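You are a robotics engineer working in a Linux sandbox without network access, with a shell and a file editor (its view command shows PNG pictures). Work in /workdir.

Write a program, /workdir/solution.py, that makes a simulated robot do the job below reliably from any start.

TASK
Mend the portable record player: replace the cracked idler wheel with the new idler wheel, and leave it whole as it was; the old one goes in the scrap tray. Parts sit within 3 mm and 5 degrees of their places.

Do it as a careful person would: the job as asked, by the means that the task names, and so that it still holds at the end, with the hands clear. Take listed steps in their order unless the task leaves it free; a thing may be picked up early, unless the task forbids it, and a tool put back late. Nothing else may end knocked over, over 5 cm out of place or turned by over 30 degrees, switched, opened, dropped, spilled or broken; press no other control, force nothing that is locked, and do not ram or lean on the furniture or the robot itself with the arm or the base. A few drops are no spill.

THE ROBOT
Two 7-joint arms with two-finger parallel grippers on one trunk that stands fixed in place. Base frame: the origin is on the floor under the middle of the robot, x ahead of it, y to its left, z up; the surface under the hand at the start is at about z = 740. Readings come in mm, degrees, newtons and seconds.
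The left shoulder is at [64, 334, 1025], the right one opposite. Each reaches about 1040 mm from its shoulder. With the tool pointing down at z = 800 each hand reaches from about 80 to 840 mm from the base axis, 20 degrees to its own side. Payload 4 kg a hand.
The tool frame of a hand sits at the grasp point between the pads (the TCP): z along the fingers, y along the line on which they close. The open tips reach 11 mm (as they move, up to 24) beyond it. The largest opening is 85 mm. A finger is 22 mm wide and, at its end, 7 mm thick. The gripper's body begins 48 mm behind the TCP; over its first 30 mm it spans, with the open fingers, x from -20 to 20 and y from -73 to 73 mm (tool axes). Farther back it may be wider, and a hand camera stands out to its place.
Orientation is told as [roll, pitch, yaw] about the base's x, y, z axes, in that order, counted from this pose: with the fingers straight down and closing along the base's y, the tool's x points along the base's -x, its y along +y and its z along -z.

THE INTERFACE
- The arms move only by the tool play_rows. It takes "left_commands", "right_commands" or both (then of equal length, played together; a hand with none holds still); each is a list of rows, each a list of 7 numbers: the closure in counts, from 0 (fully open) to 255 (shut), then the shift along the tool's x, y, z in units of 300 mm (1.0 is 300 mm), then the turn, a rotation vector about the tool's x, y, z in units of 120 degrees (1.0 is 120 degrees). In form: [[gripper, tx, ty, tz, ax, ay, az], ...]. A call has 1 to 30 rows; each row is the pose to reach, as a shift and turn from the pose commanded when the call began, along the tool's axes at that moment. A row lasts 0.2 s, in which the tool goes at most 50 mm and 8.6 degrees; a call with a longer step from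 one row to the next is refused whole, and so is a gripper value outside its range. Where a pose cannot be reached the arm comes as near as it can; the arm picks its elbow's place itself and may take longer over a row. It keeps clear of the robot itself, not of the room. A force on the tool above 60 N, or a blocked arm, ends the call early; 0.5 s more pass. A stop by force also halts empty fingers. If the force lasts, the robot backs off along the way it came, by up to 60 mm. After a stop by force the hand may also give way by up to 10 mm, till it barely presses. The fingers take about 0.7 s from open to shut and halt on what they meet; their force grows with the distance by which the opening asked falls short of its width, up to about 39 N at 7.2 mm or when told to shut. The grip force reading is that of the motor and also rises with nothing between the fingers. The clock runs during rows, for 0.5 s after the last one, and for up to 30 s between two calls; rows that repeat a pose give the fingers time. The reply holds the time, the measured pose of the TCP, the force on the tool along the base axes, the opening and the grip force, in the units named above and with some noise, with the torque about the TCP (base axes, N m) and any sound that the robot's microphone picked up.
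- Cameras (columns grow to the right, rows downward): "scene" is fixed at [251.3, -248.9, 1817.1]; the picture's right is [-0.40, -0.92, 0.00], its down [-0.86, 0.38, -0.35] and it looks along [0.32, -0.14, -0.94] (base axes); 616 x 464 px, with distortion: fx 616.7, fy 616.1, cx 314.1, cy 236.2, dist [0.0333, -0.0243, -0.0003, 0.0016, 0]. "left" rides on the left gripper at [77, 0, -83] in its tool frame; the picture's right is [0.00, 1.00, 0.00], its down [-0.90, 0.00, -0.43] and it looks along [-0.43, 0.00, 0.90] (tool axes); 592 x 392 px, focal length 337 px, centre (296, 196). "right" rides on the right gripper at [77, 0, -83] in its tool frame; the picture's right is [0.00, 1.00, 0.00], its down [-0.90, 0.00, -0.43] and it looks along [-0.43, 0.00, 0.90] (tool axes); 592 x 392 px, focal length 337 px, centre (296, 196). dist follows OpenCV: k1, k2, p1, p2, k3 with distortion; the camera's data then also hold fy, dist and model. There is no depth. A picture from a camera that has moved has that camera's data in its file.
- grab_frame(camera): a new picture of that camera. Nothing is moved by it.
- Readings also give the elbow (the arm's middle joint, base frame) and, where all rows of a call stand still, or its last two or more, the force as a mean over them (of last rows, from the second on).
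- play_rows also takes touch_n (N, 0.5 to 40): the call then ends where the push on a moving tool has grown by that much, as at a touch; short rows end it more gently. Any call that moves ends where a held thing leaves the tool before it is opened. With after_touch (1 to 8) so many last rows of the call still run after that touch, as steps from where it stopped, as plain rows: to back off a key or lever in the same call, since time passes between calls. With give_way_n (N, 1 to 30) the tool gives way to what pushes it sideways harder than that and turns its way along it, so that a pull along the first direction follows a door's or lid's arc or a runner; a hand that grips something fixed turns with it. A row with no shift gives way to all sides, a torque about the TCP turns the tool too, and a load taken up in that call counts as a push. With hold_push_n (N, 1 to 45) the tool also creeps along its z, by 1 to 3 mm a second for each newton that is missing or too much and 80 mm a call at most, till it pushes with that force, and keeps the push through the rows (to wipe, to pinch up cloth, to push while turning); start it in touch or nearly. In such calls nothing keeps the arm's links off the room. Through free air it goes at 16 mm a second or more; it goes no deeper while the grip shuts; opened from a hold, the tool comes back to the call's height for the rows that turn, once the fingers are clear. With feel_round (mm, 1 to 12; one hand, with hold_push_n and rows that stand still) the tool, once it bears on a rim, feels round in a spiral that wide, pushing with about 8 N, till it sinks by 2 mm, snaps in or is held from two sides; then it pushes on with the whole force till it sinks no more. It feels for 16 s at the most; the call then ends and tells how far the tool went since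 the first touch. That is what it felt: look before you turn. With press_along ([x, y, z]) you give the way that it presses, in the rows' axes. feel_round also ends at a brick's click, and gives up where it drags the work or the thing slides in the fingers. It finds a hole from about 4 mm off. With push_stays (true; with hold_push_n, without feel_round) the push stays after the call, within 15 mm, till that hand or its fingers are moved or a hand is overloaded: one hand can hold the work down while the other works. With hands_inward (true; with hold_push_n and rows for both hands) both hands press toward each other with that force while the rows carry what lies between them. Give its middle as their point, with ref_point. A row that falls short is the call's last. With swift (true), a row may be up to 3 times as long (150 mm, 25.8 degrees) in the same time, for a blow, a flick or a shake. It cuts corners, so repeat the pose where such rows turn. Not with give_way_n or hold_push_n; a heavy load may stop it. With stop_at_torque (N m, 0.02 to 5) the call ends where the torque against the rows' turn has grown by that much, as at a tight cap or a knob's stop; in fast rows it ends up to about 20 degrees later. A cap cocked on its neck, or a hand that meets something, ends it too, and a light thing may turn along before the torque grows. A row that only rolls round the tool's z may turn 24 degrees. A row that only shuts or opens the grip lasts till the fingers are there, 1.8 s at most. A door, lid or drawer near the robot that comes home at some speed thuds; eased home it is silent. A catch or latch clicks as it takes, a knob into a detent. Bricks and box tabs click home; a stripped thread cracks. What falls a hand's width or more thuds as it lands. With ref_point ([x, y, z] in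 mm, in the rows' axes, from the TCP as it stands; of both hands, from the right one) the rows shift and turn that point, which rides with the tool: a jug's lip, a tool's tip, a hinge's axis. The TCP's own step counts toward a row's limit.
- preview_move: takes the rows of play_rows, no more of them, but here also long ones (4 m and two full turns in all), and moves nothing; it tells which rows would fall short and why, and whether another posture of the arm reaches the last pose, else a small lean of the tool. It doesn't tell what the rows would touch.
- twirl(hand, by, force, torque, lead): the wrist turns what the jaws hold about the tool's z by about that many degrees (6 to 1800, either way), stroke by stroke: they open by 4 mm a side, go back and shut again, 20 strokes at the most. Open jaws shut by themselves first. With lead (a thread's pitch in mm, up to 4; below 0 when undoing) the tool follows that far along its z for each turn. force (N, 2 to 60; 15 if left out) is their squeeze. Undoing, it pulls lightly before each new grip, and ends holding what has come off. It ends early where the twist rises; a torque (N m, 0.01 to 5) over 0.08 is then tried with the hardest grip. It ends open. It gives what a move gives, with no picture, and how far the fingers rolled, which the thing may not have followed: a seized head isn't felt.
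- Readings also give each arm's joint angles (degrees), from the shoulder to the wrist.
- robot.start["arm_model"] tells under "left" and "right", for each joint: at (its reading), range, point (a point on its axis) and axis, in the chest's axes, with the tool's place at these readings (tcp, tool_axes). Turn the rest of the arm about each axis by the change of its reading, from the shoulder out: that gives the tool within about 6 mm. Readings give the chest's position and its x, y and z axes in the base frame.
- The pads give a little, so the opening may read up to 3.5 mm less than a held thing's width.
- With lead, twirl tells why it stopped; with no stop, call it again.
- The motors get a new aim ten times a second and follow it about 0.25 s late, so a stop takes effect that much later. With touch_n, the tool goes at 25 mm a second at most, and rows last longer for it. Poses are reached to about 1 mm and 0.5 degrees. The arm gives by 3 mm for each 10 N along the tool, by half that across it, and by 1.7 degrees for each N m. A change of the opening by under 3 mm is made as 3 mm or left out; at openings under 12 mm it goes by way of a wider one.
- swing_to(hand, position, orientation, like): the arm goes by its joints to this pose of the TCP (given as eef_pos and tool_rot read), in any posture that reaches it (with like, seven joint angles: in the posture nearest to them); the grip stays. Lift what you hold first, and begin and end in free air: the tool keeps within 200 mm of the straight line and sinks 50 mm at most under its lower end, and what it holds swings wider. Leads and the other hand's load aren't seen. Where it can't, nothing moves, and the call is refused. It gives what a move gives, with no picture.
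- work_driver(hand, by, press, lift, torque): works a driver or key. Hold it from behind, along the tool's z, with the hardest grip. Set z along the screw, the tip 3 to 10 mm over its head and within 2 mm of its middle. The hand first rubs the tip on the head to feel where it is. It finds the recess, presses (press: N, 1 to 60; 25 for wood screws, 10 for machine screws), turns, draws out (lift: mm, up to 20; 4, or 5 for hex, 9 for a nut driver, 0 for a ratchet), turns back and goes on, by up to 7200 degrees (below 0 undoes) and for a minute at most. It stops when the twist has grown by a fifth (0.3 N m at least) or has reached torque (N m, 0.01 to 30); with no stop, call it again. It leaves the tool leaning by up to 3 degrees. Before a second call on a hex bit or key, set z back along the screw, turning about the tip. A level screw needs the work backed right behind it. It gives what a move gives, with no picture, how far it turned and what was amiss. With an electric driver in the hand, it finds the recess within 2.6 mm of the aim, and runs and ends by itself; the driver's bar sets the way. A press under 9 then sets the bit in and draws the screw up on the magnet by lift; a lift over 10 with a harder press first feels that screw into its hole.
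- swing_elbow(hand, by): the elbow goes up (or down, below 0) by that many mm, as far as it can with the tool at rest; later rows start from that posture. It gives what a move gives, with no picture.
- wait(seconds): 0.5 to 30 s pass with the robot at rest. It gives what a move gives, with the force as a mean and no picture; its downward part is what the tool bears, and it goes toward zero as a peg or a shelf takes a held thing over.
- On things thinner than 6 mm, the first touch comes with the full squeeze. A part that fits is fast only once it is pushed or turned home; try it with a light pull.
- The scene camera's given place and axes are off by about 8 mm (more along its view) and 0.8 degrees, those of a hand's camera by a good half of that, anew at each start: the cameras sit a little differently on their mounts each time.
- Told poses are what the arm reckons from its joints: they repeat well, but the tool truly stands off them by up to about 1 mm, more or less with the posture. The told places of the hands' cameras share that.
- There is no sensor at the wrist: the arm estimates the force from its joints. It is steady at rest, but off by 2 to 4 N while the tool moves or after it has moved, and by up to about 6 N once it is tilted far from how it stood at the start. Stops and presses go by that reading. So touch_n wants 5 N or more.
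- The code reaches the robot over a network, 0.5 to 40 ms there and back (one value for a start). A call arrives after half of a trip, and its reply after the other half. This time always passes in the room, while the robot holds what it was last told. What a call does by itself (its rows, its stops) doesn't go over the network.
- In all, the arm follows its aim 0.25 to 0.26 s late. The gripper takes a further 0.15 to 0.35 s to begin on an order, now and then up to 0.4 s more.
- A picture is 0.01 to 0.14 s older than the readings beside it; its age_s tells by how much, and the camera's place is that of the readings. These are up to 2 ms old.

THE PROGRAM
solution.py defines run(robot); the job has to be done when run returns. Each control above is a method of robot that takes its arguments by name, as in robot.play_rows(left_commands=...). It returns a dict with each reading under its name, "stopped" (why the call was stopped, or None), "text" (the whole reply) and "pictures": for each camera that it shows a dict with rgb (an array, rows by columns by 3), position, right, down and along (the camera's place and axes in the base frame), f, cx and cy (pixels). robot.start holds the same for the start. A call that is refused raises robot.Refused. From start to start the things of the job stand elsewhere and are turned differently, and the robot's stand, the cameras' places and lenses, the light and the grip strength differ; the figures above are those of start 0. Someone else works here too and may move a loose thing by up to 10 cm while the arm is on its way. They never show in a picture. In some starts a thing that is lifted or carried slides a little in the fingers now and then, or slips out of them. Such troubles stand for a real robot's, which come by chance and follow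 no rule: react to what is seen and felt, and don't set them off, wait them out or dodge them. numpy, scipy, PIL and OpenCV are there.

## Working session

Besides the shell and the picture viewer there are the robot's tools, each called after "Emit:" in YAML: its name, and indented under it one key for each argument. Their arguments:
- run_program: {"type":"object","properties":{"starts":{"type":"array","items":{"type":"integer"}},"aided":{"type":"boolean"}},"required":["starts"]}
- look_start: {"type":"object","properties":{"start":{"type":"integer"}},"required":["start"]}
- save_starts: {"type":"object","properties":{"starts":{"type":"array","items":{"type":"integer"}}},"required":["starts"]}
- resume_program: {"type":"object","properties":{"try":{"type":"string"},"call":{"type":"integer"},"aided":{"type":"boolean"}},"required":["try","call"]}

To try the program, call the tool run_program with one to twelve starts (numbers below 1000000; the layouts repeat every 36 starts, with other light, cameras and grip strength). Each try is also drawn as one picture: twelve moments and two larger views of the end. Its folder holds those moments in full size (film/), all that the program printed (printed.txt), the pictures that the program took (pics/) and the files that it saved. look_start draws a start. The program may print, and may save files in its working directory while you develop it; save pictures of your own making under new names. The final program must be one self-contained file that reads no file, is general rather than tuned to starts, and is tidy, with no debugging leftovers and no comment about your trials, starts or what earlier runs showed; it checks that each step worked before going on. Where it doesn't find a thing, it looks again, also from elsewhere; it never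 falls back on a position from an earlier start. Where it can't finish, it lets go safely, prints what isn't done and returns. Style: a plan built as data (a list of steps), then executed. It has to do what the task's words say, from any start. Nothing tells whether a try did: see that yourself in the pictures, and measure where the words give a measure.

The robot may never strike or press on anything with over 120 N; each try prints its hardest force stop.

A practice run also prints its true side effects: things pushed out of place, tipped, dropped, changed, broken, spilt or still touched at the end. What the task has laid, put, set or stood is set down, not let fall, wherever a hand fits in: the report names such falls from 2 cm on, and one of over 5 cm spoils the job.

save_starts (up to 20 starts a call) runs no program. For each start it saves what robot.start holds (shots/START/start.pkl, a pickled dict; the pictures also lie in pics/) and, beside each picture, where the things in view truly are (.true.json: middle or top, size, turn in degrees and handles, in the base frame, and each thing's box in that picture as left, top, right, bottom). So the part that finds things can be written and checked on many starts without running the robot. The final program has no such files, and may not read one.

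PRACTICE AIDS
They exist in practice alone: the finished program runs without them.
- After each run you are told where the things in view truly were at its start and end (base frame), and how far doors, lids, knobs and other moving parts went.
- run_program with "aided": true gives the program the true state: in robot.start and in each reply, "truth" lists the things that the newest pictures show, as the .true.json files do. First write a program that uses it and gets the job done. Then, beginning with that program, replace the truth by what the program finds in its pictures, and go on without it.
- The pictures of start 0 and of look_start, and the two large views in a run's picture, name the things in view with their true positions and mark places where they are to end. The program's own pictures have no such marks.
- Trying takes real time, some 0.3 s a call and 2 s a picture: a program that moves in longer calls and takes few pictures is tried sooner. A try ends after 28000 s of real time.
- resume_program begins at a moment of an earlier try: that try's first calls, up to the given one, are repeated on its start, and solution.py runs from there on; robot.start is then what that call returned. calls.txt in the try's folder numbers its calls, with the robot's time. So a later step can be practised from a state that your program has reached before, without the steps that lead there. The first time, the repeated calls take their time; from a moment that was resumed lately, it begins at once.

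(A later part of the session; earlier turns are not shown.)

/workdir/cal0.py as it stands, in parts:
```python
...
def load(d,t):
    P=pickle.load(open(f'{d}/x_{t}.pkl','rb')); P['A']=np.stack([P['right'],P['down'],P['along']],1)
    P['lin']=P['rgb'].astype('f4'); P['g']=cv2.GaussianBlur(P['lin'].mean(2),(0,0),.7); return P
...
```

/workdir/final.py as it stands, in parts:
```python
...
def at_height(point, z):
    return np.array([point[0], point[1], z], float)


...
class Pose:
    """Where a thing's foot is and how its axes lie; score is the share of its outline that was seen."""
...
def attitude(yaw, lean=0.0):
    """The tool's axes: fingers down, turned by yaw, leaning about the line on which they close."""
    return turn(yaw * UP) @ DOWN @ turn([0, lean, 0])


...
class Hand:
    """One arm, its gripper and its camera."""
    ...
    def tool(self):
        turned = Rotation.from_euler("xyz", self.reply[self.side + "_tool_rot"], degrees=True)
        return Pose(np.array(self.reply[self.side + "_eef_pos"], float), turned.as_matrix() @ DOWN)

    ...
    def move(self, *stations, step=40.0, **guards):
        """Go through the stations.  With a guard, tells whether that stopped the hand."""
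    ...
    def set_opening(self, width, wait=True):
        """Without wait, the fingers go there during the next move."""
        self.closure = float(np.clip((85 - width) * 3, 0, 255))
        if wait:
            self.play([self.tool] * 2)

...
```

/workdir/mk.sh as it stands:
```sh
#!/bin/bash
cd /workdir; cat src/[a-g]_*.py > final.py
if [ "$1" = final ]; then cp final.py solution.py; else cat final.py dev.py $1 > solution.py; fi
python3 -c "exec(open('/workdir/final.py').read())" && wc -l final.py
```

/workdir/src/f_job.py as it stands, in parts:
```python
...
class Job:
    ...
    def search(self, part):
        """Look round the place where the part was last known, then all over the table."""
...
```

View /tmp/a.png

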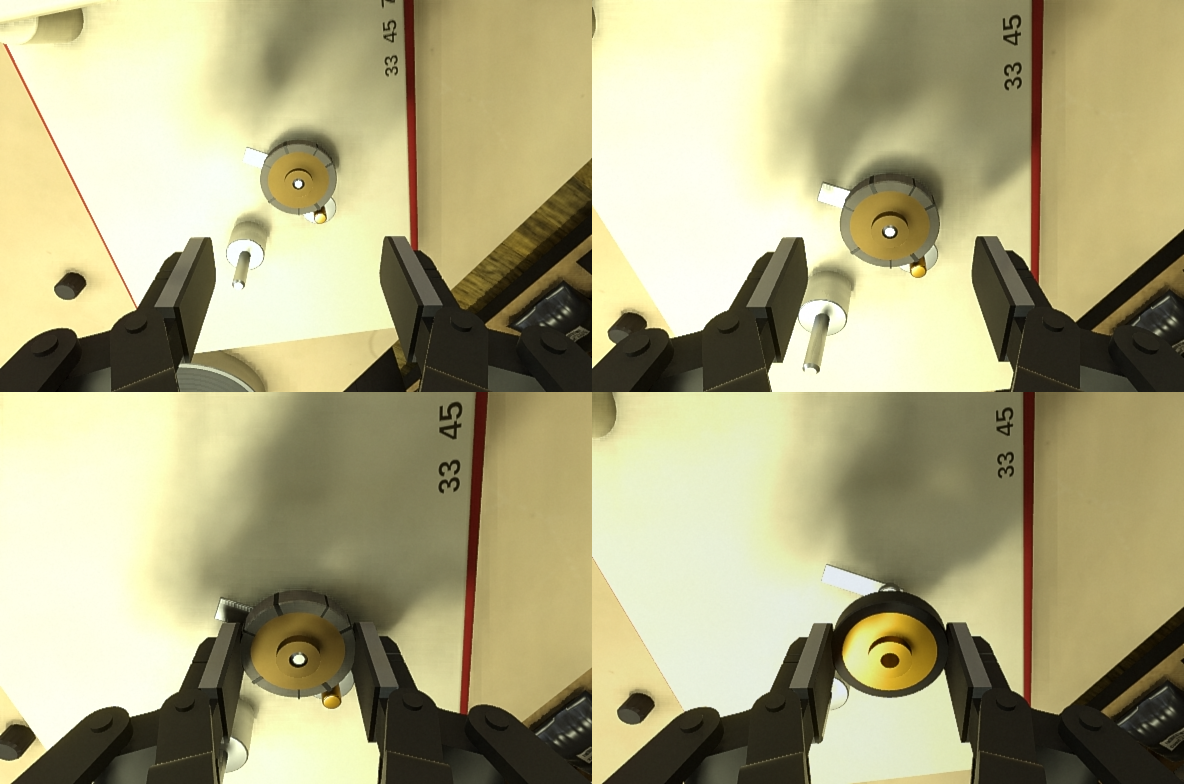

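```bash
cd /workdir; sed -n 1,60p runs/027_start89/calls.txt | cut -c1-100 | sed -n '34,60p'; echo; sed -n 1,100p runs/026_start78/calls.txt | cut -c1-100 | sed -n '36,46p'; for r in runs/*_start*; do python3 - "$r" <<'E'
import sys,pickle,glob,numpy as np,re,os
r=sys.argv[1]
if not os.path.exists(r+'/log.txt'): sys.exit()
fs=sorted(glob.glob(r+'/x_*.pkl'))
if len(fs)<20: sys.exit()
def pl(f):
    T={t['name']:t for t in pickle.load(open(f,'rb')).get('truth') or []}
    return T.get('silver platter')
a,b=pl(fs[12]),pl(fs[16])
s=[l for l in open(r+'/log.txt') if 'snap' in l and 'F [' in l]
if a and b and s:
    print(r[5:],np.round(np.subtract(b['centre'],a['centre'])),re.search(r'F \[[^\]]*\]',s[0]).group(0))
E
done 2>/dev/null | awk '{print}' | sort -t, -k3 -n | tail -32
```

```text
34 92.7 s grab_frame
35 95.9 s play_rows
36 96.0 s grab_frame
37 97.8 s play_rows
38 99.3 s play_rows
39 99.3 s grab_frame
40 103.1 s play_rows
41 108.1 s play_rows
42 108.2 s grab_frame
43 109.6 s play_rows
44 112.3 s play_rows
45 113.7 s play_rows
46 115.6 s play_rows
47 115.6 s grab_frame
48 119.1 s play_rows
49 119.1 s grab_frame
50 122.3 s play_rows
51 122.3 s grab_frame
52 124.4 s play_rows
53 126.2 s play_rows
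54 126.2 s grab_frame
55 130.0 s play_rows
56 136.8 s play_rows
57 137.6 s play_rows
58 137.6 s grab_frame
59 139.0 s play_rows
60 142.0 s play_rows

36 95.7 s play_rows
37 97.2 s play_rows
38 97.3 s grab_frame
39 101.0 s play_rows
40 106.1 s play_rows
41 106.1 s grab_frame
42 107.5 s play_rows
43 110.3 s play_rows
44 111.6 s play_rows
45 113.6 s play_rows
46 113.6 s grab_frame
027_start85 [0. 0. 0.] F [-7.2, -1.0, 22.0]
025_start47 [0. 0. 0.] F [-4.5, 2.1, 22.7]
026_start79 [0. 0. 0.] F [-6.0, 0.0, 22.9]
026_start80 [0. 0. 0.] F [-4.4, -0.3, 23.3]
027_start90 [0. 0. 0.] F [-5.7, 0.2, 23.3]
025_start45 [0. 0. 0.] F [-5.3, 2.3, 23.4]
026_start75 [-1.  0.  0.] F [-8.4, 1.3, 23.4]
026_start72 [0. 0. 0.] F [-5.9, -1.0, 23.8]
019_start55 [-1.  0.  0.] F [-5.6, 0.8, 24.2]
013_start5 [0. 0. 0.] F [-6.5, 0.6, 24.3]
018_start19 [0. 0. 0.] F [-7.5, 1.3, 24.3]
025_start49 [0. 0. 0.] F [-6.2, 0.6, 24.3]
013_start6 [0. 0. 0.] F [-6.1, -2.2, 24.5]
027_start95 [0. 0. 0.] F [-6.7, -0.1, 24.6]
026_start81 [0. 0. 0.] F [-4.2, 3.1, 24.7]
020_start61 [0. 0. 0.] F [-7.4, 3.1, 25.1]
023_start44 [0. 0. 0.] F [-7.1, -0.8, 25.1]
023_start42 [0. 0. 0.] F [-5.1, -0.7, 25.2]
023_start38 [0. 0. 0.] F [-6.8, 1.2, 25.5]
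013_start1 [-1.  1.  0.] F [-4.5, 0.2, 25.8]
023_start41 [0. 0. 0.] F [-5.0, 3.3, 25.9]
027_start89 [-2.  1.  0.] F [-8.3, 1.4, 25.9]
026_start73 [-1.  0.  0.] F [-6.7, 2.6, 26.2]
017_start17 [-2.  1.  0.] F [-5.8, 3.0, 26.4]
025_start50 [-1.  0.  0.] F [-6.7, 0.5, 26.4]
013_start10 [-1.  0.  0.] F [-7.7, 2.1, 27.0]
026_start76 [0. 0. 0.] F [-8.5, 0.6, 27.0]
027_start87 [0. 0. 0.] F [-7.3, 4.5, 27.8]
013_start11 [-1.  0.  0.] F [-7.4, 1.9, 28.3]
027_start88 [0. 0. 0.] F [-8.1, 2.0, 28.3]
018_start23 [0. 0. 0.] F [-7.6, 2.3, 28.4]
026_start78 [0. 0. 0.] F [-8.9, 0.8, 31.0]
```

```bash
cd /workdir; cat > /tmp/exp.py <<'E'
import numpy as np
def run(robot):
    r=robot.start
    print('start',r['right_eef_pos'],r['right_gripper_width'])
    for k in range(22):
        r=robot.play_rows(right_commands=[[255,0,0,-1.5/300,0,0,0]]*3)
        g=robot.grab_frame(camera='right')
        T={t['name']:t for t in g['truth']}
        h=[l for l in r['text'].splitlines() if l.startswith('heard')]
        p=T.get('portable record player'); c=T.get('spindle cap'); s=T.get('silver platter')
        print(k,r['right_eef_pos'],r['right_contact_force'],'player',p and (p['centre'],p['tilt'],p['foot_top_z']),'platter',s and s['centre'],'cap',c and c['centre'],h,r['stopped'])
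        if h: break
E
cp /tmp/exp.py solution.py
```

```text
(no output)
```

Emit:
resume_program:
  try: "runs/026_start78"
  call: 38
  aided: true

```text
start 78: the program ran to its end; ended at 107 s after 16 calls; force stops 0; side effects: portable knob is still touched; picture: runs/028_start78/film.png
truly, at the start (base frame, mm): portable record player middle [493.0, -328.0, 801.0], turned -91.0 degrees; new idler wheel middle [762.0, -211.0, 746.0], turned 93.0 degrees; silver platter middle [498.0, -288.0, 835.0], turned -91.0 degrees; spindle cap middle [498.0, -288.0, 861.0], turned -91.0 degrees; idler scrap top [539.0, -727.0, 744.0], turned -67.0 degrees
truly, at the end (base frame, mm): portable record player middle [492.0, -328.0, 801.0], turned -90.0 degrees; new idler wheel middle [762.0, -211.0, 746.0], turned 93.0 degrees; silver platter middle [498.0, -288.0, 835.0], turned -90.0 degrees; spindle cap middle [499.0, -288.0, 873.0], turned -91.0 degrees; idler scrap top [539.0, -727.0, 744.0], turned -67.0 degrees; leaflet middle [784.0, -500.0, 873.0], turned -100.0 degrees
start [499.1, -286.9, 880.6] 21.6
0 [499.1, -286.9, 880.6] [-3.1, 3.5, -0.4] player ([493.0, -328.0, 801.0], 0, [740.0, 863.0]) platter [498.0, -288.0, 835.0] cap [498.0, -288.0, 861.0] [] None
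1 [499.1, -286.9, 880.6] [-2.6, 3.5, -2.3] player ([493.0, -328.0, 801.0], 0, [740.0, 863.0]) platter [498.0, -288.0, 835.0] cap [498.0, -288.0, 861.0] [] None
2 [499.1, -286.9, 880.6] [-1.5, 3.8, -6.3] player ([493.0, -328.0, 801.0], 0, [740.0, 863.0]) platter [498.0, -288.0, 835.0] cap [498.0, -288.0, 861.0] [] None
3 [499.1, -286.9, 880.6] [-0.9, 3.8, -8.2] player ([493.0, -328.0, 801.0], 0, [740.0, 863.0]) platter [498.0, -288.0, 835.0] cap [498.0, -288.0, 861.0] [] None
4 [499.1, -286.9, 880.6] [0.1, 4.0, -12.2] player ([493.0, -328.0, 801.0], 0, [740.0, 863.0]) platter [498.0, -288.0, 835.0] cap [498.0, -288.0, 861.0] [] None
5 [499.1, -286.9, 880.6] [0.6, 4.1, -14.1] player ([493.0, -328.0, 801.0], 0, [740.0, 863.0]) platter [498.0, -288.0, 835.0] cap [498.0, -288.0, 861.0] [] None
6 [498.7, -287.1, 880.6] [1.4, 3.3, -17.8] player ([492.0, -328.0, 801.0], 0, [740.0, 863.0]) platter [498.0, -288.0, 835.0] cap [498.0, -288.0, 861.0] [] None
7 [499.6, -287.6, 892.3] [-2.0, 0.0, 0.3] player ([492.0, -328.0, 801.0], 0, [740.0, 863.0]) platter [498.0, -288.0, 835.0] cap [499.0, -288.0, 873.0] ['heard: pop'] None
```

Emit:
resume_program:
  try: "runs/027_start89"
  call: 39
  aided: true

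```text
start 89: the program ran to its end; ended at 107 s after 14 calls; force stops 0; side effects: portable knob is still touched; picture: runs/029_start89/film.png
truly, at the start (base frame, mm): portable record player middle [577.0, -458.0, 801.0], turned -80.0 degrees; new idler wheel middle [567.0, -155.0, 746.0], turned -29.0 degrees; silver platter middle [575.0, -418.0, 835.0], turned -80.0 degrees; spindle cap middle [575.0, -418.0, 861.0], turned -80.0 degrees; idler scrap top [726.0, -744.0, 744.0], turned -102.0 degrees
truly, at the end (base frame, mm): portable record player middle [577.0, -458.0, 801.0], turned -80.0 degrees; new idler wheel middle [567.0, -155.0, 746.0], turned -29.0 degrees; silver platter middle [575.0, -418.0, 835.0], turned -80.0 degrees; spindle cap middle [575.0, -418.0, 872.0], turned -80.0 degrees; idler scrap top [726.0, -744.0, 744.0], turned -102.0 degrees; leaflet middle [834.0, -421.0, 873.0], turned -87.0 degrees; scrap tray middle [726.0, -744.0, 755.0], turned -102.0 degrees
start [574.2, -418.2, 880.3] 21.6
0 [574.1, -418.2, 880.3] [1.6, 0.4, -1.2] player ([577.0, -458.0, 801.0], 0, [740.0, 863.0]) platter [575.0, -418.0, 835.0] cap [575.0, -418.0, 861.0] [] None
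1 [574.1, -418.2, 880.3] [2.4, 0.4, -6.7] player ([577.0, -458.0, 801.0], 0, [740.0, 863.0]) platter [575.0, -418.0, 835.0] cap [575.0, -418.0, 861.0] [] None
2 [574.2, -418.3, 880.3] [2.3, 0.5, -9.9] player ([577.0, -458.0, 801.0], 0, [740.0, 863.0]) platter [575.0, -418.0, 835.0] cap [575.0, -418.0, 861.0] [] None
3 [574.2, -418.3, 880.3] [2.8, 0.5, -13.6] player ([577.0, -458.0, 801.0], 0, [740.0, 863.0]) platter [575.0, -418.0, 835.0] cap [575.0, -418.0, 861.0] [] None
4 [574.2, -418.3, 880.3] [3.3, 0.7, -15.3] player ([577.0, -458.0, 801.0], 0, [740.0, 863.0]) platter [575.0, -418.0, 835.0] cap [575.0, -418.0, 861.0] [] None
5 [574.2, -418.3, 880.3] [4.3, 0.6, -18.5] player ([577.0, -458.0, 801.0], 0, [740.0, 863.0]) platter [575.0, -418.0, 835.0] cap [575.0, -418.0, 861.0] [] None
6 [574.3, -418.3, 890.8] [0.8, 0.4, 0.1] player ([577.0, -458.0, 801.0], 0, [740.0, 863.0]) platter [575.0, -418.0, 835.0] cap [575.0, -418.0, 872.0] ['heard: pop'] None
```

```bash
cd /workdir; cat final.py > solution.py; cat >> solution.py <<'E'

def run(robot):
    robot.start.setdefault("arm_model", None)
    r=robot.start
    h=Hand.__new__(Hand); h.robot,h.side,h.reply=robot,'right',r; h.closure,h.sounds,h.stuck=150.0,[],False
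    h.move(Pose(at_height(h.tool.place,950),h.tool.axes))
    h.move(Pose(np.array([573.0,-417.3,950]),attitude(90)))
    h.move(Pose(np.array([573.0,-417.3,868]),attitude(90)),step=4,touch_n=8)
    h.set_opening(0); print(h.opening,h.tool.place)
    for k in range(16):
        r=robot.play_rows(right_commands=[[255,0,0,-1.5/300,0,0,0]]*3)
        g=robot.grab_frame(camera='right')
        T={t['name']:t for t in g['truth']}
        p=T.get('portable record player')
        print(k,r['right_eef_pos'],r['right_contact_force'],'player',p and (p['centre'],p['tilt'],p['foot_top_z']),r['stopped'])
E
sed -n '56,66p' runs/027_start89/calls.txt; grep -n "" runs/027_start89/log.txt | sed -n '96,116p' | cut -c1-150
```

```text
56 136.8 s play_rows
57 137.6 s play_rows
58 137.6 s grab_frame
59 139.0 s play_rows
60 142.0 s play_rows
61 143.3 s play_rows
62 145.3 s play_rows
63 145.3 s grab_frame
64 150.1 s play_rows
65 150.1 s grab_frame
66 153.3 s play_rows
96:     hold [ 1.   0.1 46.7] 0.93 level 0
97:  > put_on_table platter
98:  > easiest 37.0 47.0
99:     chosen [516.    4.6 786.2] yaw 91 lean 0 
100:      way 21 len 24 low [140 140 140 140 140 140 140  90  90  90  90  90  33  33  33  33  33  29  29  29  25  25  25  25]
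101:      play 136.8 30  [516.7   4.  809.9] 91 w 37.2 F [0.5, 0.4, -2.2] J [  40   48    8   79   -8   54 -119]  
102:      play 137.6 1  [516.1   4.9 811. ] 91 w 37.2 F [1.0, 0.7, -2.7] J [  40   48    8   79   -8   54 -119]  
103:      look 20 [516.1   4.9 811. ] held err [-0.1  0.8  0.7] tilt 0/0.1
104:  > check_hold
105:      play 139.0 4 {'touch_n': 9} [516.5   4.7 798.3] 91 w 37.2 F [0.4, -0.9, -3.0] J [  40   49    8   79   -8   52 -119]  
106:      play 142.0 15 {'touch_n': 6.0} [516.3   4.7 786.5] 91 w 37.2 F [0.3, 0.9, -2.5] J [  40   50    8   80   -9   51 -118] stopped in row 12 (ri
107:  > release 739.5
108:      play 143.3 2  [516.4   4.7 786.6] 91 w 46.8 F [0.3, 1.4, -0.2] J [  40   50    8   80   -9   51 -118]  
109:      play 145.3 7  [516.6   4.3 826.4] 91 w 46.8 F [-0.4, -0.4, -0.1] J [  41   47    9   78   -8   56 -119]  
110:  > follow platter
111:      look 21 [516.6   4.3 826.4] 
112:     platter [516.3   4.2 739.5] 1.12  err [-0.3  0.8  0.5] tilt 0/0
113:  > bring old wheel tray
114:  > take old wheel
115:  > untwist
116:  > easiest 43.5 63.5
```

Emit:
resume_program:
  try: "runs/027_start89"
  call: 63
  aided: true

```text
start 89: the program ran to its end; ended at 175 s after 36 calls; force stops 0; side effects: portable is still touched; picture: runs/030_start89/film.png
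truly, at the start (base frame, mm): portable record player middle [577.0, -458.0, 801.0], turned -80.0 degrees; new idler wheel middle [567.0, -155.0, 746.0], turned -29.0 degrees; silver platter middle [575.0, -418.0, 835.0], turned -80.0 degrees; spindle cap middle [575.0, -418.0, 861.0], turned -80.0 degrees; idler scrap top [726.0, -744.0, 744.0], turned -102.0 degrees
truly, at the end (base frame, mm): portable record player middle [575.0, -457.0, 801.0], turned -79.0 degrees; new idler wheel middle [567.0, -155.0, 746.0], turned -29.0 degrees; silver platter middle [516.0, 5.0, 757.0], turned -78.0 degrees; spindle cap middle [476.0, -223.0, 748.0], turned -81.0 degrees; cracked idler wheel middle [541.0, -464.0, 825.0], turned -79.0 degrees; idler scrap top [726.0, -744.0, 744.0], turned -102.0 degrees; leaflet middle [834.0, -421.0, 873.0], turned -87.0 degrees; scrap tray middle [726.0, -744.0, 755.0], turned -102.0 degrees
7.2 [ 573.1 -416.8  867.8]
0 [573.1, -416.8, 867.8] [0.9, 0.9, -2.8] player ([576.0, -457.0, 801.0], 0, [740.0, 863.0]) None
1 [573.1, -416.8, 867.8] [1.3, 1.0, -8.0] player ([576.0, -457.0, 801.0], 0, [740.0, 863.0]) None
2 [573.1, -416.8, 867.8] [0.9, 1.1, -11.1] player ([576.0, -457.0, 801.0], 0, [740.0, 863.0]) None
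3 [573.1, -416.8, 867.8] [1.5, 1.3, -15.3] player ([576.0, -457.0, 801.0], 0, [740.0, 863.0]) None
4 [573.1, -416.8, 867.8] [1.9, 1.2, -17.3] player ([576.0, -457.0, 801.0], 0, [740.0, 863.0]) None
5 [572.5, -416.7, 869.1] [0.7, 1.1, -18.1] player ([575.0, -457.0, 801.0], 0, [740.0, 863.0]) None
6 [572.4, -416.8, 870.3] [2.7, 0.5, -19.8] player ([575.0, -457.0, 801.0], 0, [740.0, 863.0]) None
7 [572.0, -416.5, 871.6] [-0.7, 1.2, -19.5] player ([575.0, -457.0, 801.0], 0, [740.0, 863.0]) None
8 [572.2, -417.0, 872.9] [-1.3, 1.6, -20.1] player ([575.0, -457.0, 801.0], 0, [740.0, 863.0]) None
9 [572.2, -417.1, 874.7] [-0.4, -0.4, -18.9] player ([575.0, -457.0, 801.0], 0, [740.0, 863.0]) None
10 [572.1, -416.8, 875.9] [-0.7, -0.8, -19.0] player ([575.0, -457.0, 801.0], 0, [740.0, 863.0]) None
11 [572.5, -416.9, 877.7] [-1.7, -1.1, -18.2] player ([575.0, -457.0, 801.0], 0, [740.0, 863.0]) None
12 [572.4, -416.7, 879.0] [-2.4, 1.1, -18.0] player ([575.0, -457.0, 801.0], 0, [740.0, 863.0]) None
13 [572.3, -417.0, 880.8] [-1.2, -1.0, -18.2] player ([575.0, -457.0, 801.0], 0, [740.0, 863.0]) None
14 [572.3, -416.7, 881.3] [-1.1, -1.7, -18.2] player ([575.0, -457.0, 801.0], 0, [740.0, 863.0]) None
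15 [572.3, -416.8, 882.9] [-2.8, -0.1, -18.4] player ([575.0, -457.0, 801.0], 0, [740.0, 863.0]) None
```

```bash
cd /workdir; ./mk.sh final; cmp final.py solution.py && echo same; grep -n -i -E "open\(|truth|pickle|debug|trial|start [0-9]|todo|imwrite|print\(|import " solution.py; grep -n "#" solution.py | cut -c1-140; tail -c 200 solution.py
```

```text
1378 final.py
same
6:from contextlib import suppress
7:from dataclasses import dataclass, field
8:from itertools import product
10:import cv2
11:import numpy as np
12:from scipy.ndimage import (binary_closing, binary_dilation, binary_opening, distance_transform_edt, label,
14:from scipy.spatial.transform import Rotation
1366:            print(f"{title}: {trouble}")
1376:            print("Not done:", "; ".join(title for title, *_ in PLAN[index:]))
1378:    print("The player is mended and whole; the old wheel is in the scrap tray.")
17:LIGHT, YELLOW, RED = range(3)          # colour channels in which an edge shows
94:# ---------------------------------------------------------------- outlines
95:# An outline is a list of pieces.  Given the eye in the thing's own frame, a piece
96:# gives rows of: point, direction along the edge, outward direction, channel, and
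97:# the sign of the channel's step going outward (0: either way).
99:BOTTOM, SIDE, BEVEL, TOP = -90, 0, 45, 90              # faces of a round thing, by the rise of their normals
165:# The player's frame: origin on the table under the spindle, x toward the tone arm.
168:MAT = 23.0                             # the top of the platter over its foot
182:              + frame((0, 0), TRAY_HALF, 10, 25.0, RED, -1, 12, "near")[1::2])          # a label covers the long wall
202:# ---------------------------------------------------------------- vision
334:SLIDE = (30, 30, 0, 0, 0, 0)           # freedoms of a fit: shifts, then turns
457:# ---------------------------------------------------------------- the hand
461:LEANS = -45.0, 70.0                    # how far the hand can lean over the table: camera down, camera up
604:                # The arm gives under a load, so a move that begins under one ends short.
632:# ---------------------------------------------------------------- the table
637:    TALLEST = 270.0                    # what is allowed for a strange thing
735:# ---------------------------------------------------------------- the parts
740:    outlines: tuple                    # the first is for close views; the others help to find it
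741:    drums: tuple                       # radius and height of the discs that make it up
742:    tilts: tuple                       # how it may come to lie when it falls
743:    width: float                       # where the fingers take it
744:    waist: float                       # height of that place over its foot
745:    depth: float                       # how far the fingertips reach past it
746:    peg: str                           # what it sits on in the player
747:    seat: float                        # height of its foot there, over the table
748:    entry: float                       # how far above that it meets the peg
750:    hold: Pose = None                  # its pose in the hand
796:# ---------------------------------------------------------------- the job
799:TABLE_HEIGHT = 740.0                   # roughly; the hand feels for it
800:CLEAR, OVERVIEW, SWEEP = 195.0, 300.0, 380.0           # heights of the hand over the table
801:SWEEPS = (                             # x, y and yaw of the hand for pictures of the whole table
804:SURE = 0.6                             # share of an outline that has to be seen
818:    # ---- where things are
858:    # ---- moving and looking
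933:    # ---- finding the player, the tray and the new wheel
1015:    # ---- keeping track of the parts
1029:            pose.score += 0.15 * (gap(pose.place, before.place) < 3)           # what is expected needs less proof
1113:    # ---- taking
1130:        own_yaw = (self.work_yaw() + pose.yaw) % 360            # taken like this, it goes back as it was turned
1172:    # ---- putting
1280:    # ---- the cap's catch
1315:    # ---- when something goes wrong
1337:# ---------------------------------------------------------------- the plan
1339:ATTEMPTS, REPEATS = 16, 5               # a step is given up after so many troubles, or so many of one kind
safely", Job.let_go)
            print("Not done:", "; ".join(title for title, *_ in PLAN[index:]))
            return
    print("The player is mended and whole; the old wheel is in the scrap tray.")
```

Emit:
run_program:
  starts: [26,27,28,29,30,31,32,33,34,35]

```text
start 26: the program ran to its end; ended at 431 s after 192 calls; force stops 0; side effects: none; picture: runs/031_start26/film.png
truly, at the start (base frame, mm): portable record player middle [612.0, -302.0, 801.0], turned -86.0 degrees; new idler wheel middle [780.0, -248.0, 746.0], turned -45.0 degrees; silver platter middle [614.0, -262.0, 835.0], turned -86.0 degrees; spindle cap middle [614.0, -262.0, 861.0], turned -86.0 degrees; idler scrap top [629.0, -701.0, 744.0], turned -73.0 degrees
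truly, at the end (base frame, mm): portable record player middle [612.0, -302.0, 801.0], turned -86.0 degrees; new idler wheel middle [576.0, -304.0, 825.0], turned 6.0 degrees; silver platter middle [614.0, -262.0, 835.0], turned -88.0 degrees; spindle cap middle [614.0, -262.0, 861.0], turned -87.0 degrees; cracked idler wheel middle [629.0, -701.0, 750.0], turned -120.0 degrees; idler scrap top [629.0, -701.0, 744.0], turned -73.0 degrees; leaflet middle [930.0, -418.0, 873.0], turned -91.0 degrees
fit the new wheel: the new wheel sat askew in the hand and has to be taken afresh
fit the new wheel: the new wheel isn't where it was
put the platter back: the part has slipped out of the fingers
The player is mended and whole; the old wheel is in the scrap tray.

start 27: the program ran to its end; ended at 268 s after 134 calls; force stops 0; side effects: none; picture: runs/031_start27/film.png
truly, at the start (base frame, mm): portable record player middle [516.0, -318.0, 801.0], turned -84.0 degrees; new idler wheel middle [681.0, -254.0, 746.0], turned 6.0 degrees; silver platter middle [517.0, -278.0, 835.0], turned -84.0 degrees; spindle cap middle [517.0, -278.0, 861.0], turned -84.0 degrees; idler scrap top [702.0, -661.0, 744.0], turned -73.0 degrees
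truly, at the end (base frame, mm): portable record player middle [516.0, -318.0, 801.0], turned -84.0 degrees; new idler wheel middle [481.0, -322.0, 825.0], turned 70.0 degrees; silver platter middle [517.0, -277.0, 835.0], turned -79.0 degrees; spindle cap middle [517.0, -278.0, 861.0], turned -85.0 degrees; cracked idler wheel middle [702.0, -661.0, 750.0], turned -130.0 degrees; idler scrap top [702.0, -661.0, 744.0], turned -73.0 degrees; leaflet middle [894.0, -283.0, 873.0], turned -86.0 degrees
The player is mended and whole; the old wheel is in the scrap tray.

start 28: the program ran to its end; ended at 273 s after 135 calls; force stops 0; side effects: none; picture: runs/031_start28/film.png
truly, at the start (base frame, mm): portable record player middle [524.0, -318.0, 801.0], turned -83.0 degrees; new idler wheel middle [710.0, -301.0, 746.0], turned 119.0 degrees; silver platter middle [524.0, -278.0, 835.0], turned -83.0 degrees; spindle cap middle [524.0, -278.0, 861.0], turned -83.0 degrees; idler scrap top [692.0, -739.0, 744.0], turned -124.0 degrees
truly, at the end (base frame, mm): portable record player middle [524.0, -318.0, 801.0], turned -83.0 degrees; new idler wheel middle [490.0, -323.0, 825.0], turned -171.0 degrees; silver platter middle [525.0, -278.0, 835.0], turned -78.0 degrees; spindle cap middle [525.0, -278.0, 861.0], turned -83.0 degrees; cracked idler wheel middle [693.0, -740.0, 750.0], turned -39.0 degrees; idler scrap top [692.0, -739.0, 744.0], turned -124.0 degrees; leaflet middle [869.0, -412.0, 873.0], turned -88.0 degrees
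The player is mended and whole; the old wheel is in the scrap tray.

start 29: the program ran to its end; ended at 442 s after 203 calls; force stops 0; side effects: none; picture: runs/031_start29/film.png
truly, at the start (base frame, mm): portable record player middle [583.0, -455.0, 801.0], turned -95.0 degrees; new idler wheel middle [516.0, -210.0, 746.0], turned 62.0 degrees; silver platter middle [592.0, -416.0, 835.0], turned -95.0 degrees; spindle cap middle [592.0, -416.0, 861.0], turned -95.0 degrees; idler scrap top [671.0, -771.0, 744.0], turned -73.0 degrees
truly, at the end (base frame, mm): portable record player middle [583.0, -455.0, 801.0], turned -95.0 degrees; new idler wheel middle [548.0, -452.0, 825.0], turned 60.0 degrees; silver platter middle [591.0, -416.0, 835.0], turned -89.0 degrees; spindle cap middle [591.0, -416.0, 861.0], turned -105.0 degrees; cracked idler wheel middle [672.0, -772.0, 750.0], turned 1.0 degrees; idler scrap top [671.0, -772.0, 744.0], turned -73.0 degrees; leaflet middle [935.0, -484.0, 873.0], turned -83.0 degrees
put the platter back: the platter didn't go down on the spindle
put the platter back: the part has slipped out of the fingers
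The player is mended and whole; the old wheel is in the scrap tray.

start 30: the program ran to its end; ended at 407 s after 186 calls; force stops 0; side effects: none; picture: runs/031_start30/film.png
truly, at the start (base frame, mm): portable record player middle [614.0, -404.0, 801.0], turned -99.0 degrees; new idler wheel middle [688.0, -165.0, 746.0], turned -66.0 degrees; silver platter middle [625.0, -365.0, 835.0], turned -99.0 degrees; spindle cap middle [625.0, -365.0, 861.0], turned -99.0 degrees; idler scrap top [661.0, -665.0, 744.0], turned -70.0 degrees
truly, at the end (base frame, mm): portable record player middle [614.0, -403.0, 801.0], turned -99.0 degrees; new idler wheel middle [579.0, -398.0, 825.0], turned -124.0 degrees; silver platter middle [625.0, -365.0, 835.0], turned -94.0 degrees; spindle cap middle [625.0, -365.0, 861.0], turned -100.0 degrees; cracked idler wheel middle [661.0, -666.0, 750.0], turned -125.0 degrees; idler scrap top [661.0, -666.0, 744.0], turned -70.0 degrees; leaflet middle [920.0, -380.0, 873.0], turned -79.0 degrees; scrap tray middle [661.0, -666.0, 755.0], turned -70.0 degrees
fit the new wheel: the part has slipped out of the fingers
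put the platter back: the part has slipped out of the fingers
The player is mended and whole; the old wheel is in the scrap tray.

start 31: the program ran to its end; ended at 275 s after 135 calls; force stops 0; side effects: none; picture: runs/031_start31/film.png
truly, at the start (base frame, mm): portable record player middle [470.0, -438.0, 801.0], turned -121.0 degrees; new idler wheel middle [722.0, -194.0, 746.0], turned 147.0 degrees; silver platter middle [495.0, -406.0, 835.0], turned -121.0 degrees; spindle cap middle [495.0, -406.0, 861.0], turned -121.0 degrees; idler scrap top [577.0, -790.0, 744.0], turned -88.0 degrees; scrap tray middle [577.0, -790.0, 755.0], turned -88.0 degrees; leaflet middle [803.0, -478.0, 873.0], turned -94.0 degrees
truly, at the end (base frame, mm): portable record player middle [470.0, -438.0, 801.0], turned -121.0 degrees; new idler wheel middle [440.0, -420.0, 825.0], turned 139.0 degrees; silver platter middle [494.0, -406.0, 835.0], turned -120.0 degrees; spindle cap middle [495.0, -406.0, 861.0], turned -122.0 degrees; cracked idler wheel middle [576.0, -790.0, 750.0], turned -140.0 degrees; idler scrap top [577.0, -790.0, 744.0], turned -88.0 degrees; leaflet middle [803.0, -478.0, 873.0], turned -94.0 degrees
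The player is mended and whole; the old wheel is in the scrap tray.

start 32: the program ran to its end; ended at 300 s after 148 calls; force stops 0; side effects: none; picture: runs/031_start32/film.png
truly, at the start (base frame, mm): portable record player middle [617.0, -387.0, 801.0], turned -88.0 degrees; new idler wheel middle [778.0, -131.0, 746.0], turned -174.0 degrees; silver platter middle [621.0, -346.0, 835.0], turned -88.0 degrees; spindle cap middle [621.0, -346.0, 861.0], turned -88.0 degrees; idler scrap top [635.0, -678.0, 744.0], turned -102.0 degrees; scrap tray middle [635.0, -678.0, 755.0], turned -102.0 degrees
truly, at the end (base frame, mm): portable record player middle [617.0, -387.0, 801.0], turned -88.0 degrees; new idler wheel middle [583.0, -387.0, 825.0], turned -174.0 degrees; silver platter middle [622.0, -346.0, 835.0], turned -87.0 degrees; spindle cap middle [621.0, -346.0, 861.0], turned -90.0 degrees; cracked idler wheel middle [638.0, -679.0, 750.0], turned -40.0 degrees; idler scrap top [636.0, -678.0, 744.0], turned -101.0 degrees; leaflet middle [937.0, -413.0, 873.0], turned -91.0 degrees; scrap tray middle [636.0, -678.0, 755.0], turned -101.0 degrees
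fit the new wheel: the new wheel sat askew in the hand and has to be taken afresh
The player is mended and whole; the old wheel is in the scrap tray.

start 33: the program ran to its end; ended at 274 s after 135 calls; force stops 0; side effects: none; picture: runs/031_start33/film.png
truly, at the start (base frame, mm): portable record player middle [575.0, -415.0, 801.0], turned -92.0 degrees; new idler wheel middle [667.0, -178.0, 746.0], turned -66.0 degrees; silver platter middle [581.0, -376.0, 835.0], turned -92.0 degrees; spindle cap middle [581.0, -376.0, 861.0], turned -92.0 degrees; idler scrap top [628.0, -777.0, 744.0], turned -113.0 degrees
truly, at the end (base frame, mm): portable record player middle [575.0, -415.0, 801.0], turned -92.0 degrees; new idler wheel middle [540.0, -414.0, 825.0], turned -66.0 degrees; silver platter middle [582.0, -375.0, 835.0], turned -91.0 degrees; spindle cap middle [581.0, -376.0, 861.0], turned -93.0 degrees; cracked idler wheel middle [628.0, -777.0, 750.0], turned -38.0 degrees; idler scrap top [628.0, -777.0, 744.0], turned -113.0 degrees; leaflet middle [909.0, -402.0, 873.0], turned -90.0 degrees
The player is mended and whole; the old wheel is in the scrap tray.

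start 34: the program ran to its end; ended at 274 s after 134 calls; force stops 0; side effects: none; picture: runs/031_start34/film.png
truly, at the start (base frame, mm): portable record player middle [514.0, -465.0, 801.0], turned -95.0 degrees; new idler wheel middle [601.0, -191.0, 746.0], turned -63.0 degrees; silver platter middle [523.0, -425.0, 835.0], turned -95.0 degrees; spindle cap middle [523.0, -425.0, 861.0], turned -95.0 degrees; idler scrap top [737.0, -658.0, 744.0], turned -114.0 degrees
truly, at the end (base frame, mm): portable record player middle [514.0, -465.0, 801.0], turned -95.0 degrees; new idler wheel middle [479.0, -461.0, 825.0], turned -62.0 degrees; silver platter middle [523.0, -425.0, 835.0], turned -94.0 degrees; spindle cap middle [523.0, -425.0, 861.0], turned -96.0 degrees; scrap tray middle [737.0, -658.0, 755.0], turned -114.0 degrees
The player is mended and whole; the old wheel is in the scrap tray.

start 35: the program ran to its end; ended at 366 s after 175 calls; force stops 0; side effects: none; picture: runs/031_start35/film.png
truly, at the start (base frame, mm): portable record player middle [568.0, -450.0, 801.0], turned -71.0 degrees; new idler wheel middle [765.0, -152.0, 746.0], turned -8.0 degrees; silver platter middle [559.0, -411.0, 835.0], turned -71.0 degrees; spindle cap middle [559.0, -411.0, 861.0], turned -71.0 degrees; idler scrap top [609.0, -724.0, 744.0], turned -96.0 degrees
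truly, at the end (base frame, mm): portable record player middle [568.0, -450.0, 801.0], turned -71.0 degrees; new idler wheel middle [534.0, -462.0, 825.0], turned -6.0 degrees; silver platter middle [560.0, -411.0, 835.0], turned -67.0 degrees; spindle cap middle [559.0, -411.0, 861.0], turned -71.0 degrees; cracked idler wheel middle [610.0, -724.0, 750.0], turned -29.0 degrees; idler scrap top [609.0, -724.0, 744.0], turned -96.0 degrees; leaflet middle [906.0, -432.0, 873.0], turned -91.0 degrees; scrap tray middle [609.0, -724.0, 755.0], turned -96.0 degrees
fit the new wheel: the new wheel sat askew in the hand and has to be taken afresh
put the platter back: the part has slipped out of the fingers
The player is mended and whole; the old wheel is in the scrap tray.
```

View /workdir/runs/031_start34/film.png

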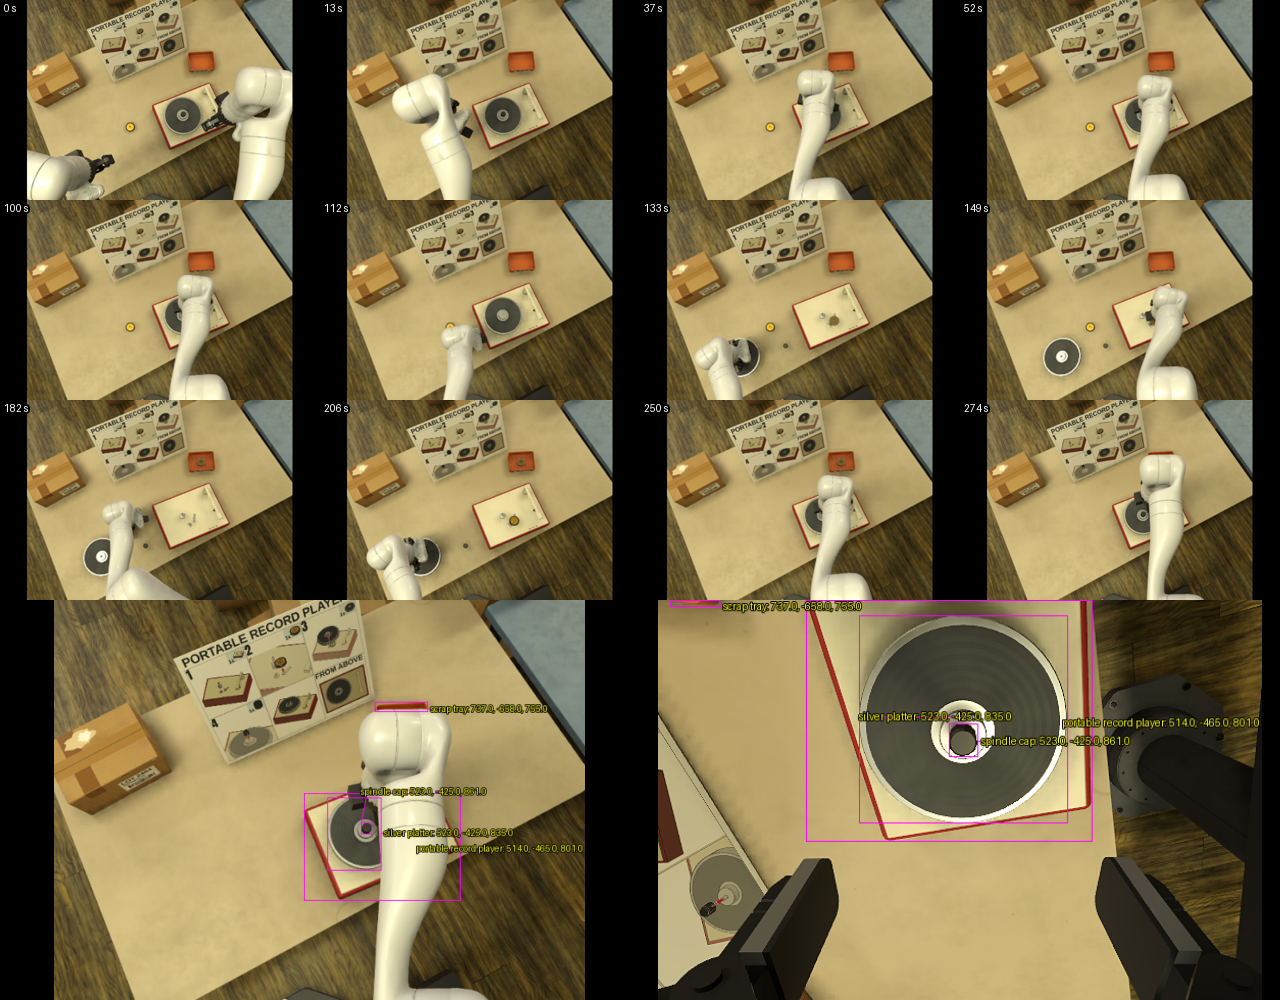

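View /workdir/runs/031_start29/film.png

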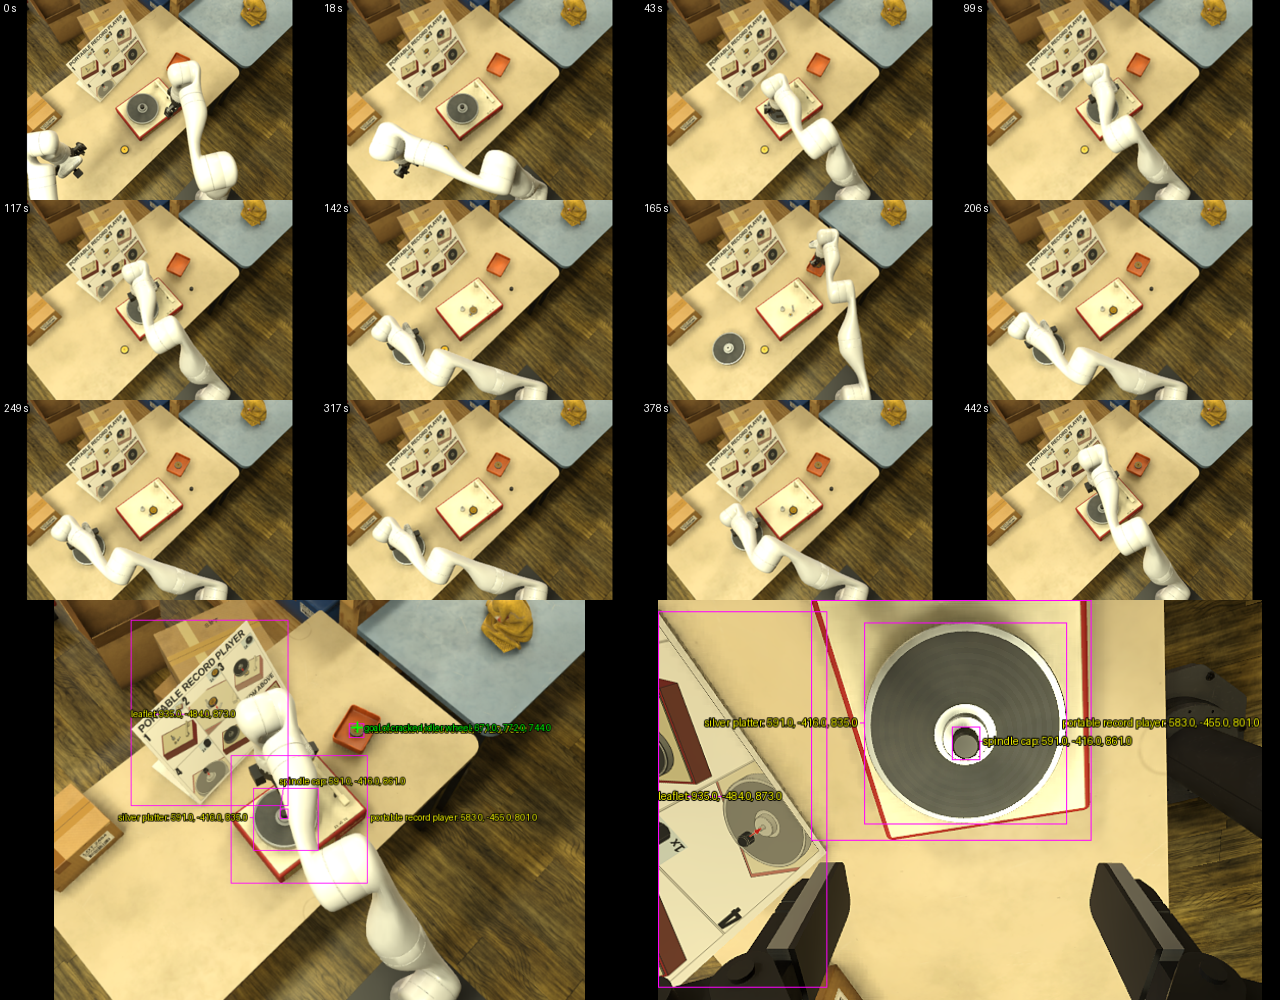

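```bash
cd /workdir; cmp final.py solution.py && echo "solution = final"; cmp runs/031_start26/solution.py solution.py && echo "solution = the one tried"; ls runs/031_start34/film; ls runs/031_start34/pics/*.png | xargs -n1 basename | tr '\n' ' '; echo; ls runs/031_start29/pics/*.png | xargs -n1 basename | tr '\n' ' '; echo; sed -n '105,175p' runs/031_start29/calls.txt | cut -c1-120 | paste - - -
```

```text
solution = final
solution = the one tried
00_0s.png
01_13s.png
02_37s.png
03_52s.png
04_100s.png
05_112s.png
06_133s.png
07_149s.png
08_182s.png
09_206s.png
10_250s.png
11_274s.png
000_left.png 000_right.png 000_scene.png 005_right.png 007_right.png 010_right.png 013_right.png 015_right.png 019_right.png 021_right.png 024_right.png 026_right.png 028_right.png 031_right.png 033_right.png 040_right.png 042_right.png 046_right.png 050_right.png 057_right.png 059_right.png 062_right.png 065_right.png 071_right.png 077_right.png 079_right.png 082_right.png 085_right.png 089_right.png 095_right.png 097_right.png 099_right.png 103_right.png 106_right.png 112_right.png 115_right.png 117_right.png 120_right.png 124_right.png 129_right.png 132_right.png 134_right.png 137_right.png 141_right.png 146_right.png 158_right.png 159_right.png 
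000_left.png 000_right.png 000_scene.png 006_right.png 009_right.png 011_right.png 014_right.png 016_right.png 020_right.png 022_right.png 025_right.png 027_right.png 029_right.png 032_right.png 034_right.png 041_right.png 043_right.png 047_right.png 052_right.png 058_right.png 061_right.png 063_right.png 067_right.png 071_right.png 077_right.png 079_right.png 082_right.png 085_right.png 089_right.png 095_right.png 098_right.png 100_right.png 103_right.png 107_right.png 112_right.png 115_right.png 117_right.png 120_right.png 124_right.png 132_right.png 140_right.png 142_right.png 144_right.png 150_right.png 152_right.png 155_right.png 158_right.png 160_right.png 162_right.png 164_right.png 167_right.png 170_right.png 178_right.png 181_right.png 183_right.png 186_right.png 188_right.png 190_right.png 192_right.png 194_right.png 198_right.png 201_right.png 206_right.png 209_right.png 211_right.png 214_right.png 217_right.png 223_right.png 235_right.png 236_right.png 
105 232.7 s play_rows	106 235.7 s play_rows	107 241.6 s play_rows
108 241.7 s grab_frame	109 242.7 s play_rows	110 245.7 s play_rows
111 247.0 s play_rows	112 248.9 s play_rows	113 251.1 s play_rows
114 253.8 s play_rows	115 253.8 s grab_frame	116 257.6 s play_rows
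117 257.6 s grab_frame	118 261.4 s play_rows	119 261.4 s grab_frame
120 262.6 s play_rows	121 263.7 s play_rows	122 268.8 s play_rows
123 270.0 s play_rows	124 270.0 s grab_frame	125 273.7 s play_rows
126 273.8 s grab_frame	127 277.5 s play_rows	128 277.6 s grab_frame
129 299.4 s play_rows	130 299.4 s grab_frame	131 303.7 s play_rows
132 303.7 s grab_frame	133 308.1 s play_rows	134 308.1 s grab_frame
135 313.4 s play_rows	136 313.4 s grab_frame	137 316.6 s play_rows
138 316.6 s grab_frame	139 318.6 s play_rows	140 320.1 s play_rows
141 320.2 s grab_frame	142 321.9 s play_rows	143 324.6 s play_rows
144 325.5 s play_rows	145 327.1 s play_rows	146 328.8 s play_rows
147 330.3 s play_rows	148 332.5 s play_rows	149 332.5 s grab_frame
150 336.2 s play_rows	151 336.3 s grab_frame	152 340.0 s play_rows
153 340.1 s grab_frame	154 359.0 s play_rows	155 359.0 s grab_frame
156 363.2 s play_rows	157 363.3 s grab_frame	158 367.5 s play_rows
159 367.6 s grab_frame	160 372.9 s play_rows	161 372.9 s grab_frame
162 376.2 s play_rows	163 376.2 s grab_frame	164 378.2 s play_rows
165 379.7 s play_rows	166 379.8 s grab_frame	167 381.5 s play_rows
168 386.5 s play_rows	169 386.6 s grab_frame	170 387.7 s play_rows
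171 394.5 s play_rows	172 395.8 s play_rows	173 397.7 s play_rows
174 397.8 s grab_frame	175 402.0 s play_rows	
```

```bash
cd /workdir; python3 - <<'E'
import cv2,glob,numpy as np
def lab(f,t):
    im=cv2.imread(f); im=cv2.resize(im,(592,392)); cv2.putText(im,t,(8,24),0,0.7,(0,0,255),2); return im
a=[lab(f'runs/031_start34/pics/{k:03d}_right.png',f'34 pic {k}') for k in (85,89,112)]
b=[lab(f'runs/031_start29/pics/{k:03d}_right.png',f'29 pic {k}') for k in (120,124,132)]
c=[lab(f'runs/031_start29/pics/{k:03d}_right.png',f'29 pic {k}') for k in (170,178,181)]
cv2.imwrite('/tmp/a.png',np.vstack([np.hstack(a),np.hstack(b),np.hstack(c)]))
ims=[]
for s in range(26,36):
    fs=sorted(glob.glob(f'runs/031_start{s}/pics/*_right.png'))
    e=cv2.resize(cv2.imread(fs[-1]),(370,245)); sc=cv2.resize(cv2.imread(sorted(glob.glob(f'runs/031_start{s}/film/*.png'))[-1]),(370,279))
    cv2.putText(sc,str(s),(8,24),0,0.8,(0,0,255),2); ims.append(np.vstack([sc,e]))
cv2.imwrite('/tmp/b.png',np.vstack([np.hstack(ims[:5]),np.hstack(ims[5:])]))
# start: player yaw at end, spindle at start, end: player mid start, player mid end, wheel, platter, cap
D={26:(-86,(612,-302),(612,-302),(614,-262),(576,-304),(614,-262),(614,-262)),
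27:(-84,(516,-318),(516,-318),(517,-278),(481,-322),(517,-277),(517,-278)),
28:(-83,(524,-318),(524,-318),(524,-278),(490,-323),(525,-278),(525,-278)),
29:(-95,(583,-455),(583,-455),(592,-416),(548,-452),(591,-416),(591,-416)),
30:(-99,(614,-404),(614,-403),(625,-365),(579,-398),(625,-365),(625,-365)),
31:(-121,(470,-438),(470,-438),(495,-406),(440,-420),(494,-406),(495,-406)),
32:(-88,(617,-387),(617,-387),(621,-346),(583,-387),(622,-346),(621,-346)),
33:(-92,(575,-415),(575,-415),(581,-376),(540,-414),(582,-375),(581,-376)),
34:(-95,(514,-465),(514,-465),(523,-425),(479,-461),(523,-425),(523,-425)),
35:(-71,(568,-450),(568,-450),(559,-411),(534,-462),(560,-411),(559,-411))}
for s,(y,p0,p1,sp,w,pl,c) in D.items():
    t=np.radians(y); R=np.array([[np.cos(t),-np.sin(t)],[np.sin(t),np.cos(t)]]); sp=np.array(sp,float)
    print(s,'wheel off pin %.1f  platter %.1f  cap %.1f  player %.1f'%(np.linalg.norm(sp+R@[40,-40]-w),np.linalg.norm(sp-pl),np.linalg.norm(sp-c),np.linalg.norm(np.subtract(p0,p1))))
E
```

```text
26 wheel off pin 1.1  platter 0.0  cap 0.0  player 0.0
27 wheel off pin 0.4  platter 1.0  cap 0.0  player 0.0
28 wheel off pin 0.9  platter 1.0  cap 1.0  player 0.0
29 wheel off pin 0.8  platter 1.0  cap 1.0  player 0.0
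30 wheel off pin 0.3  platter 0.0  cap 0.0  player 1.0
31 wheel off pin 0.3  platter 1.0  cap 0.0  player 0.0
32 wheel off pin 0.7  platter 1.0  cap 0.0  player 0.0
33 wheel off pin 0.7  platter 1.4  cap 0.0  player 0.0
34 wheel off pin 0.8  platter 0.0  cap 0.0  player 0.0
35 wheel off pin 0.3  platter 1.0  cap 0.0  player 0.0
```

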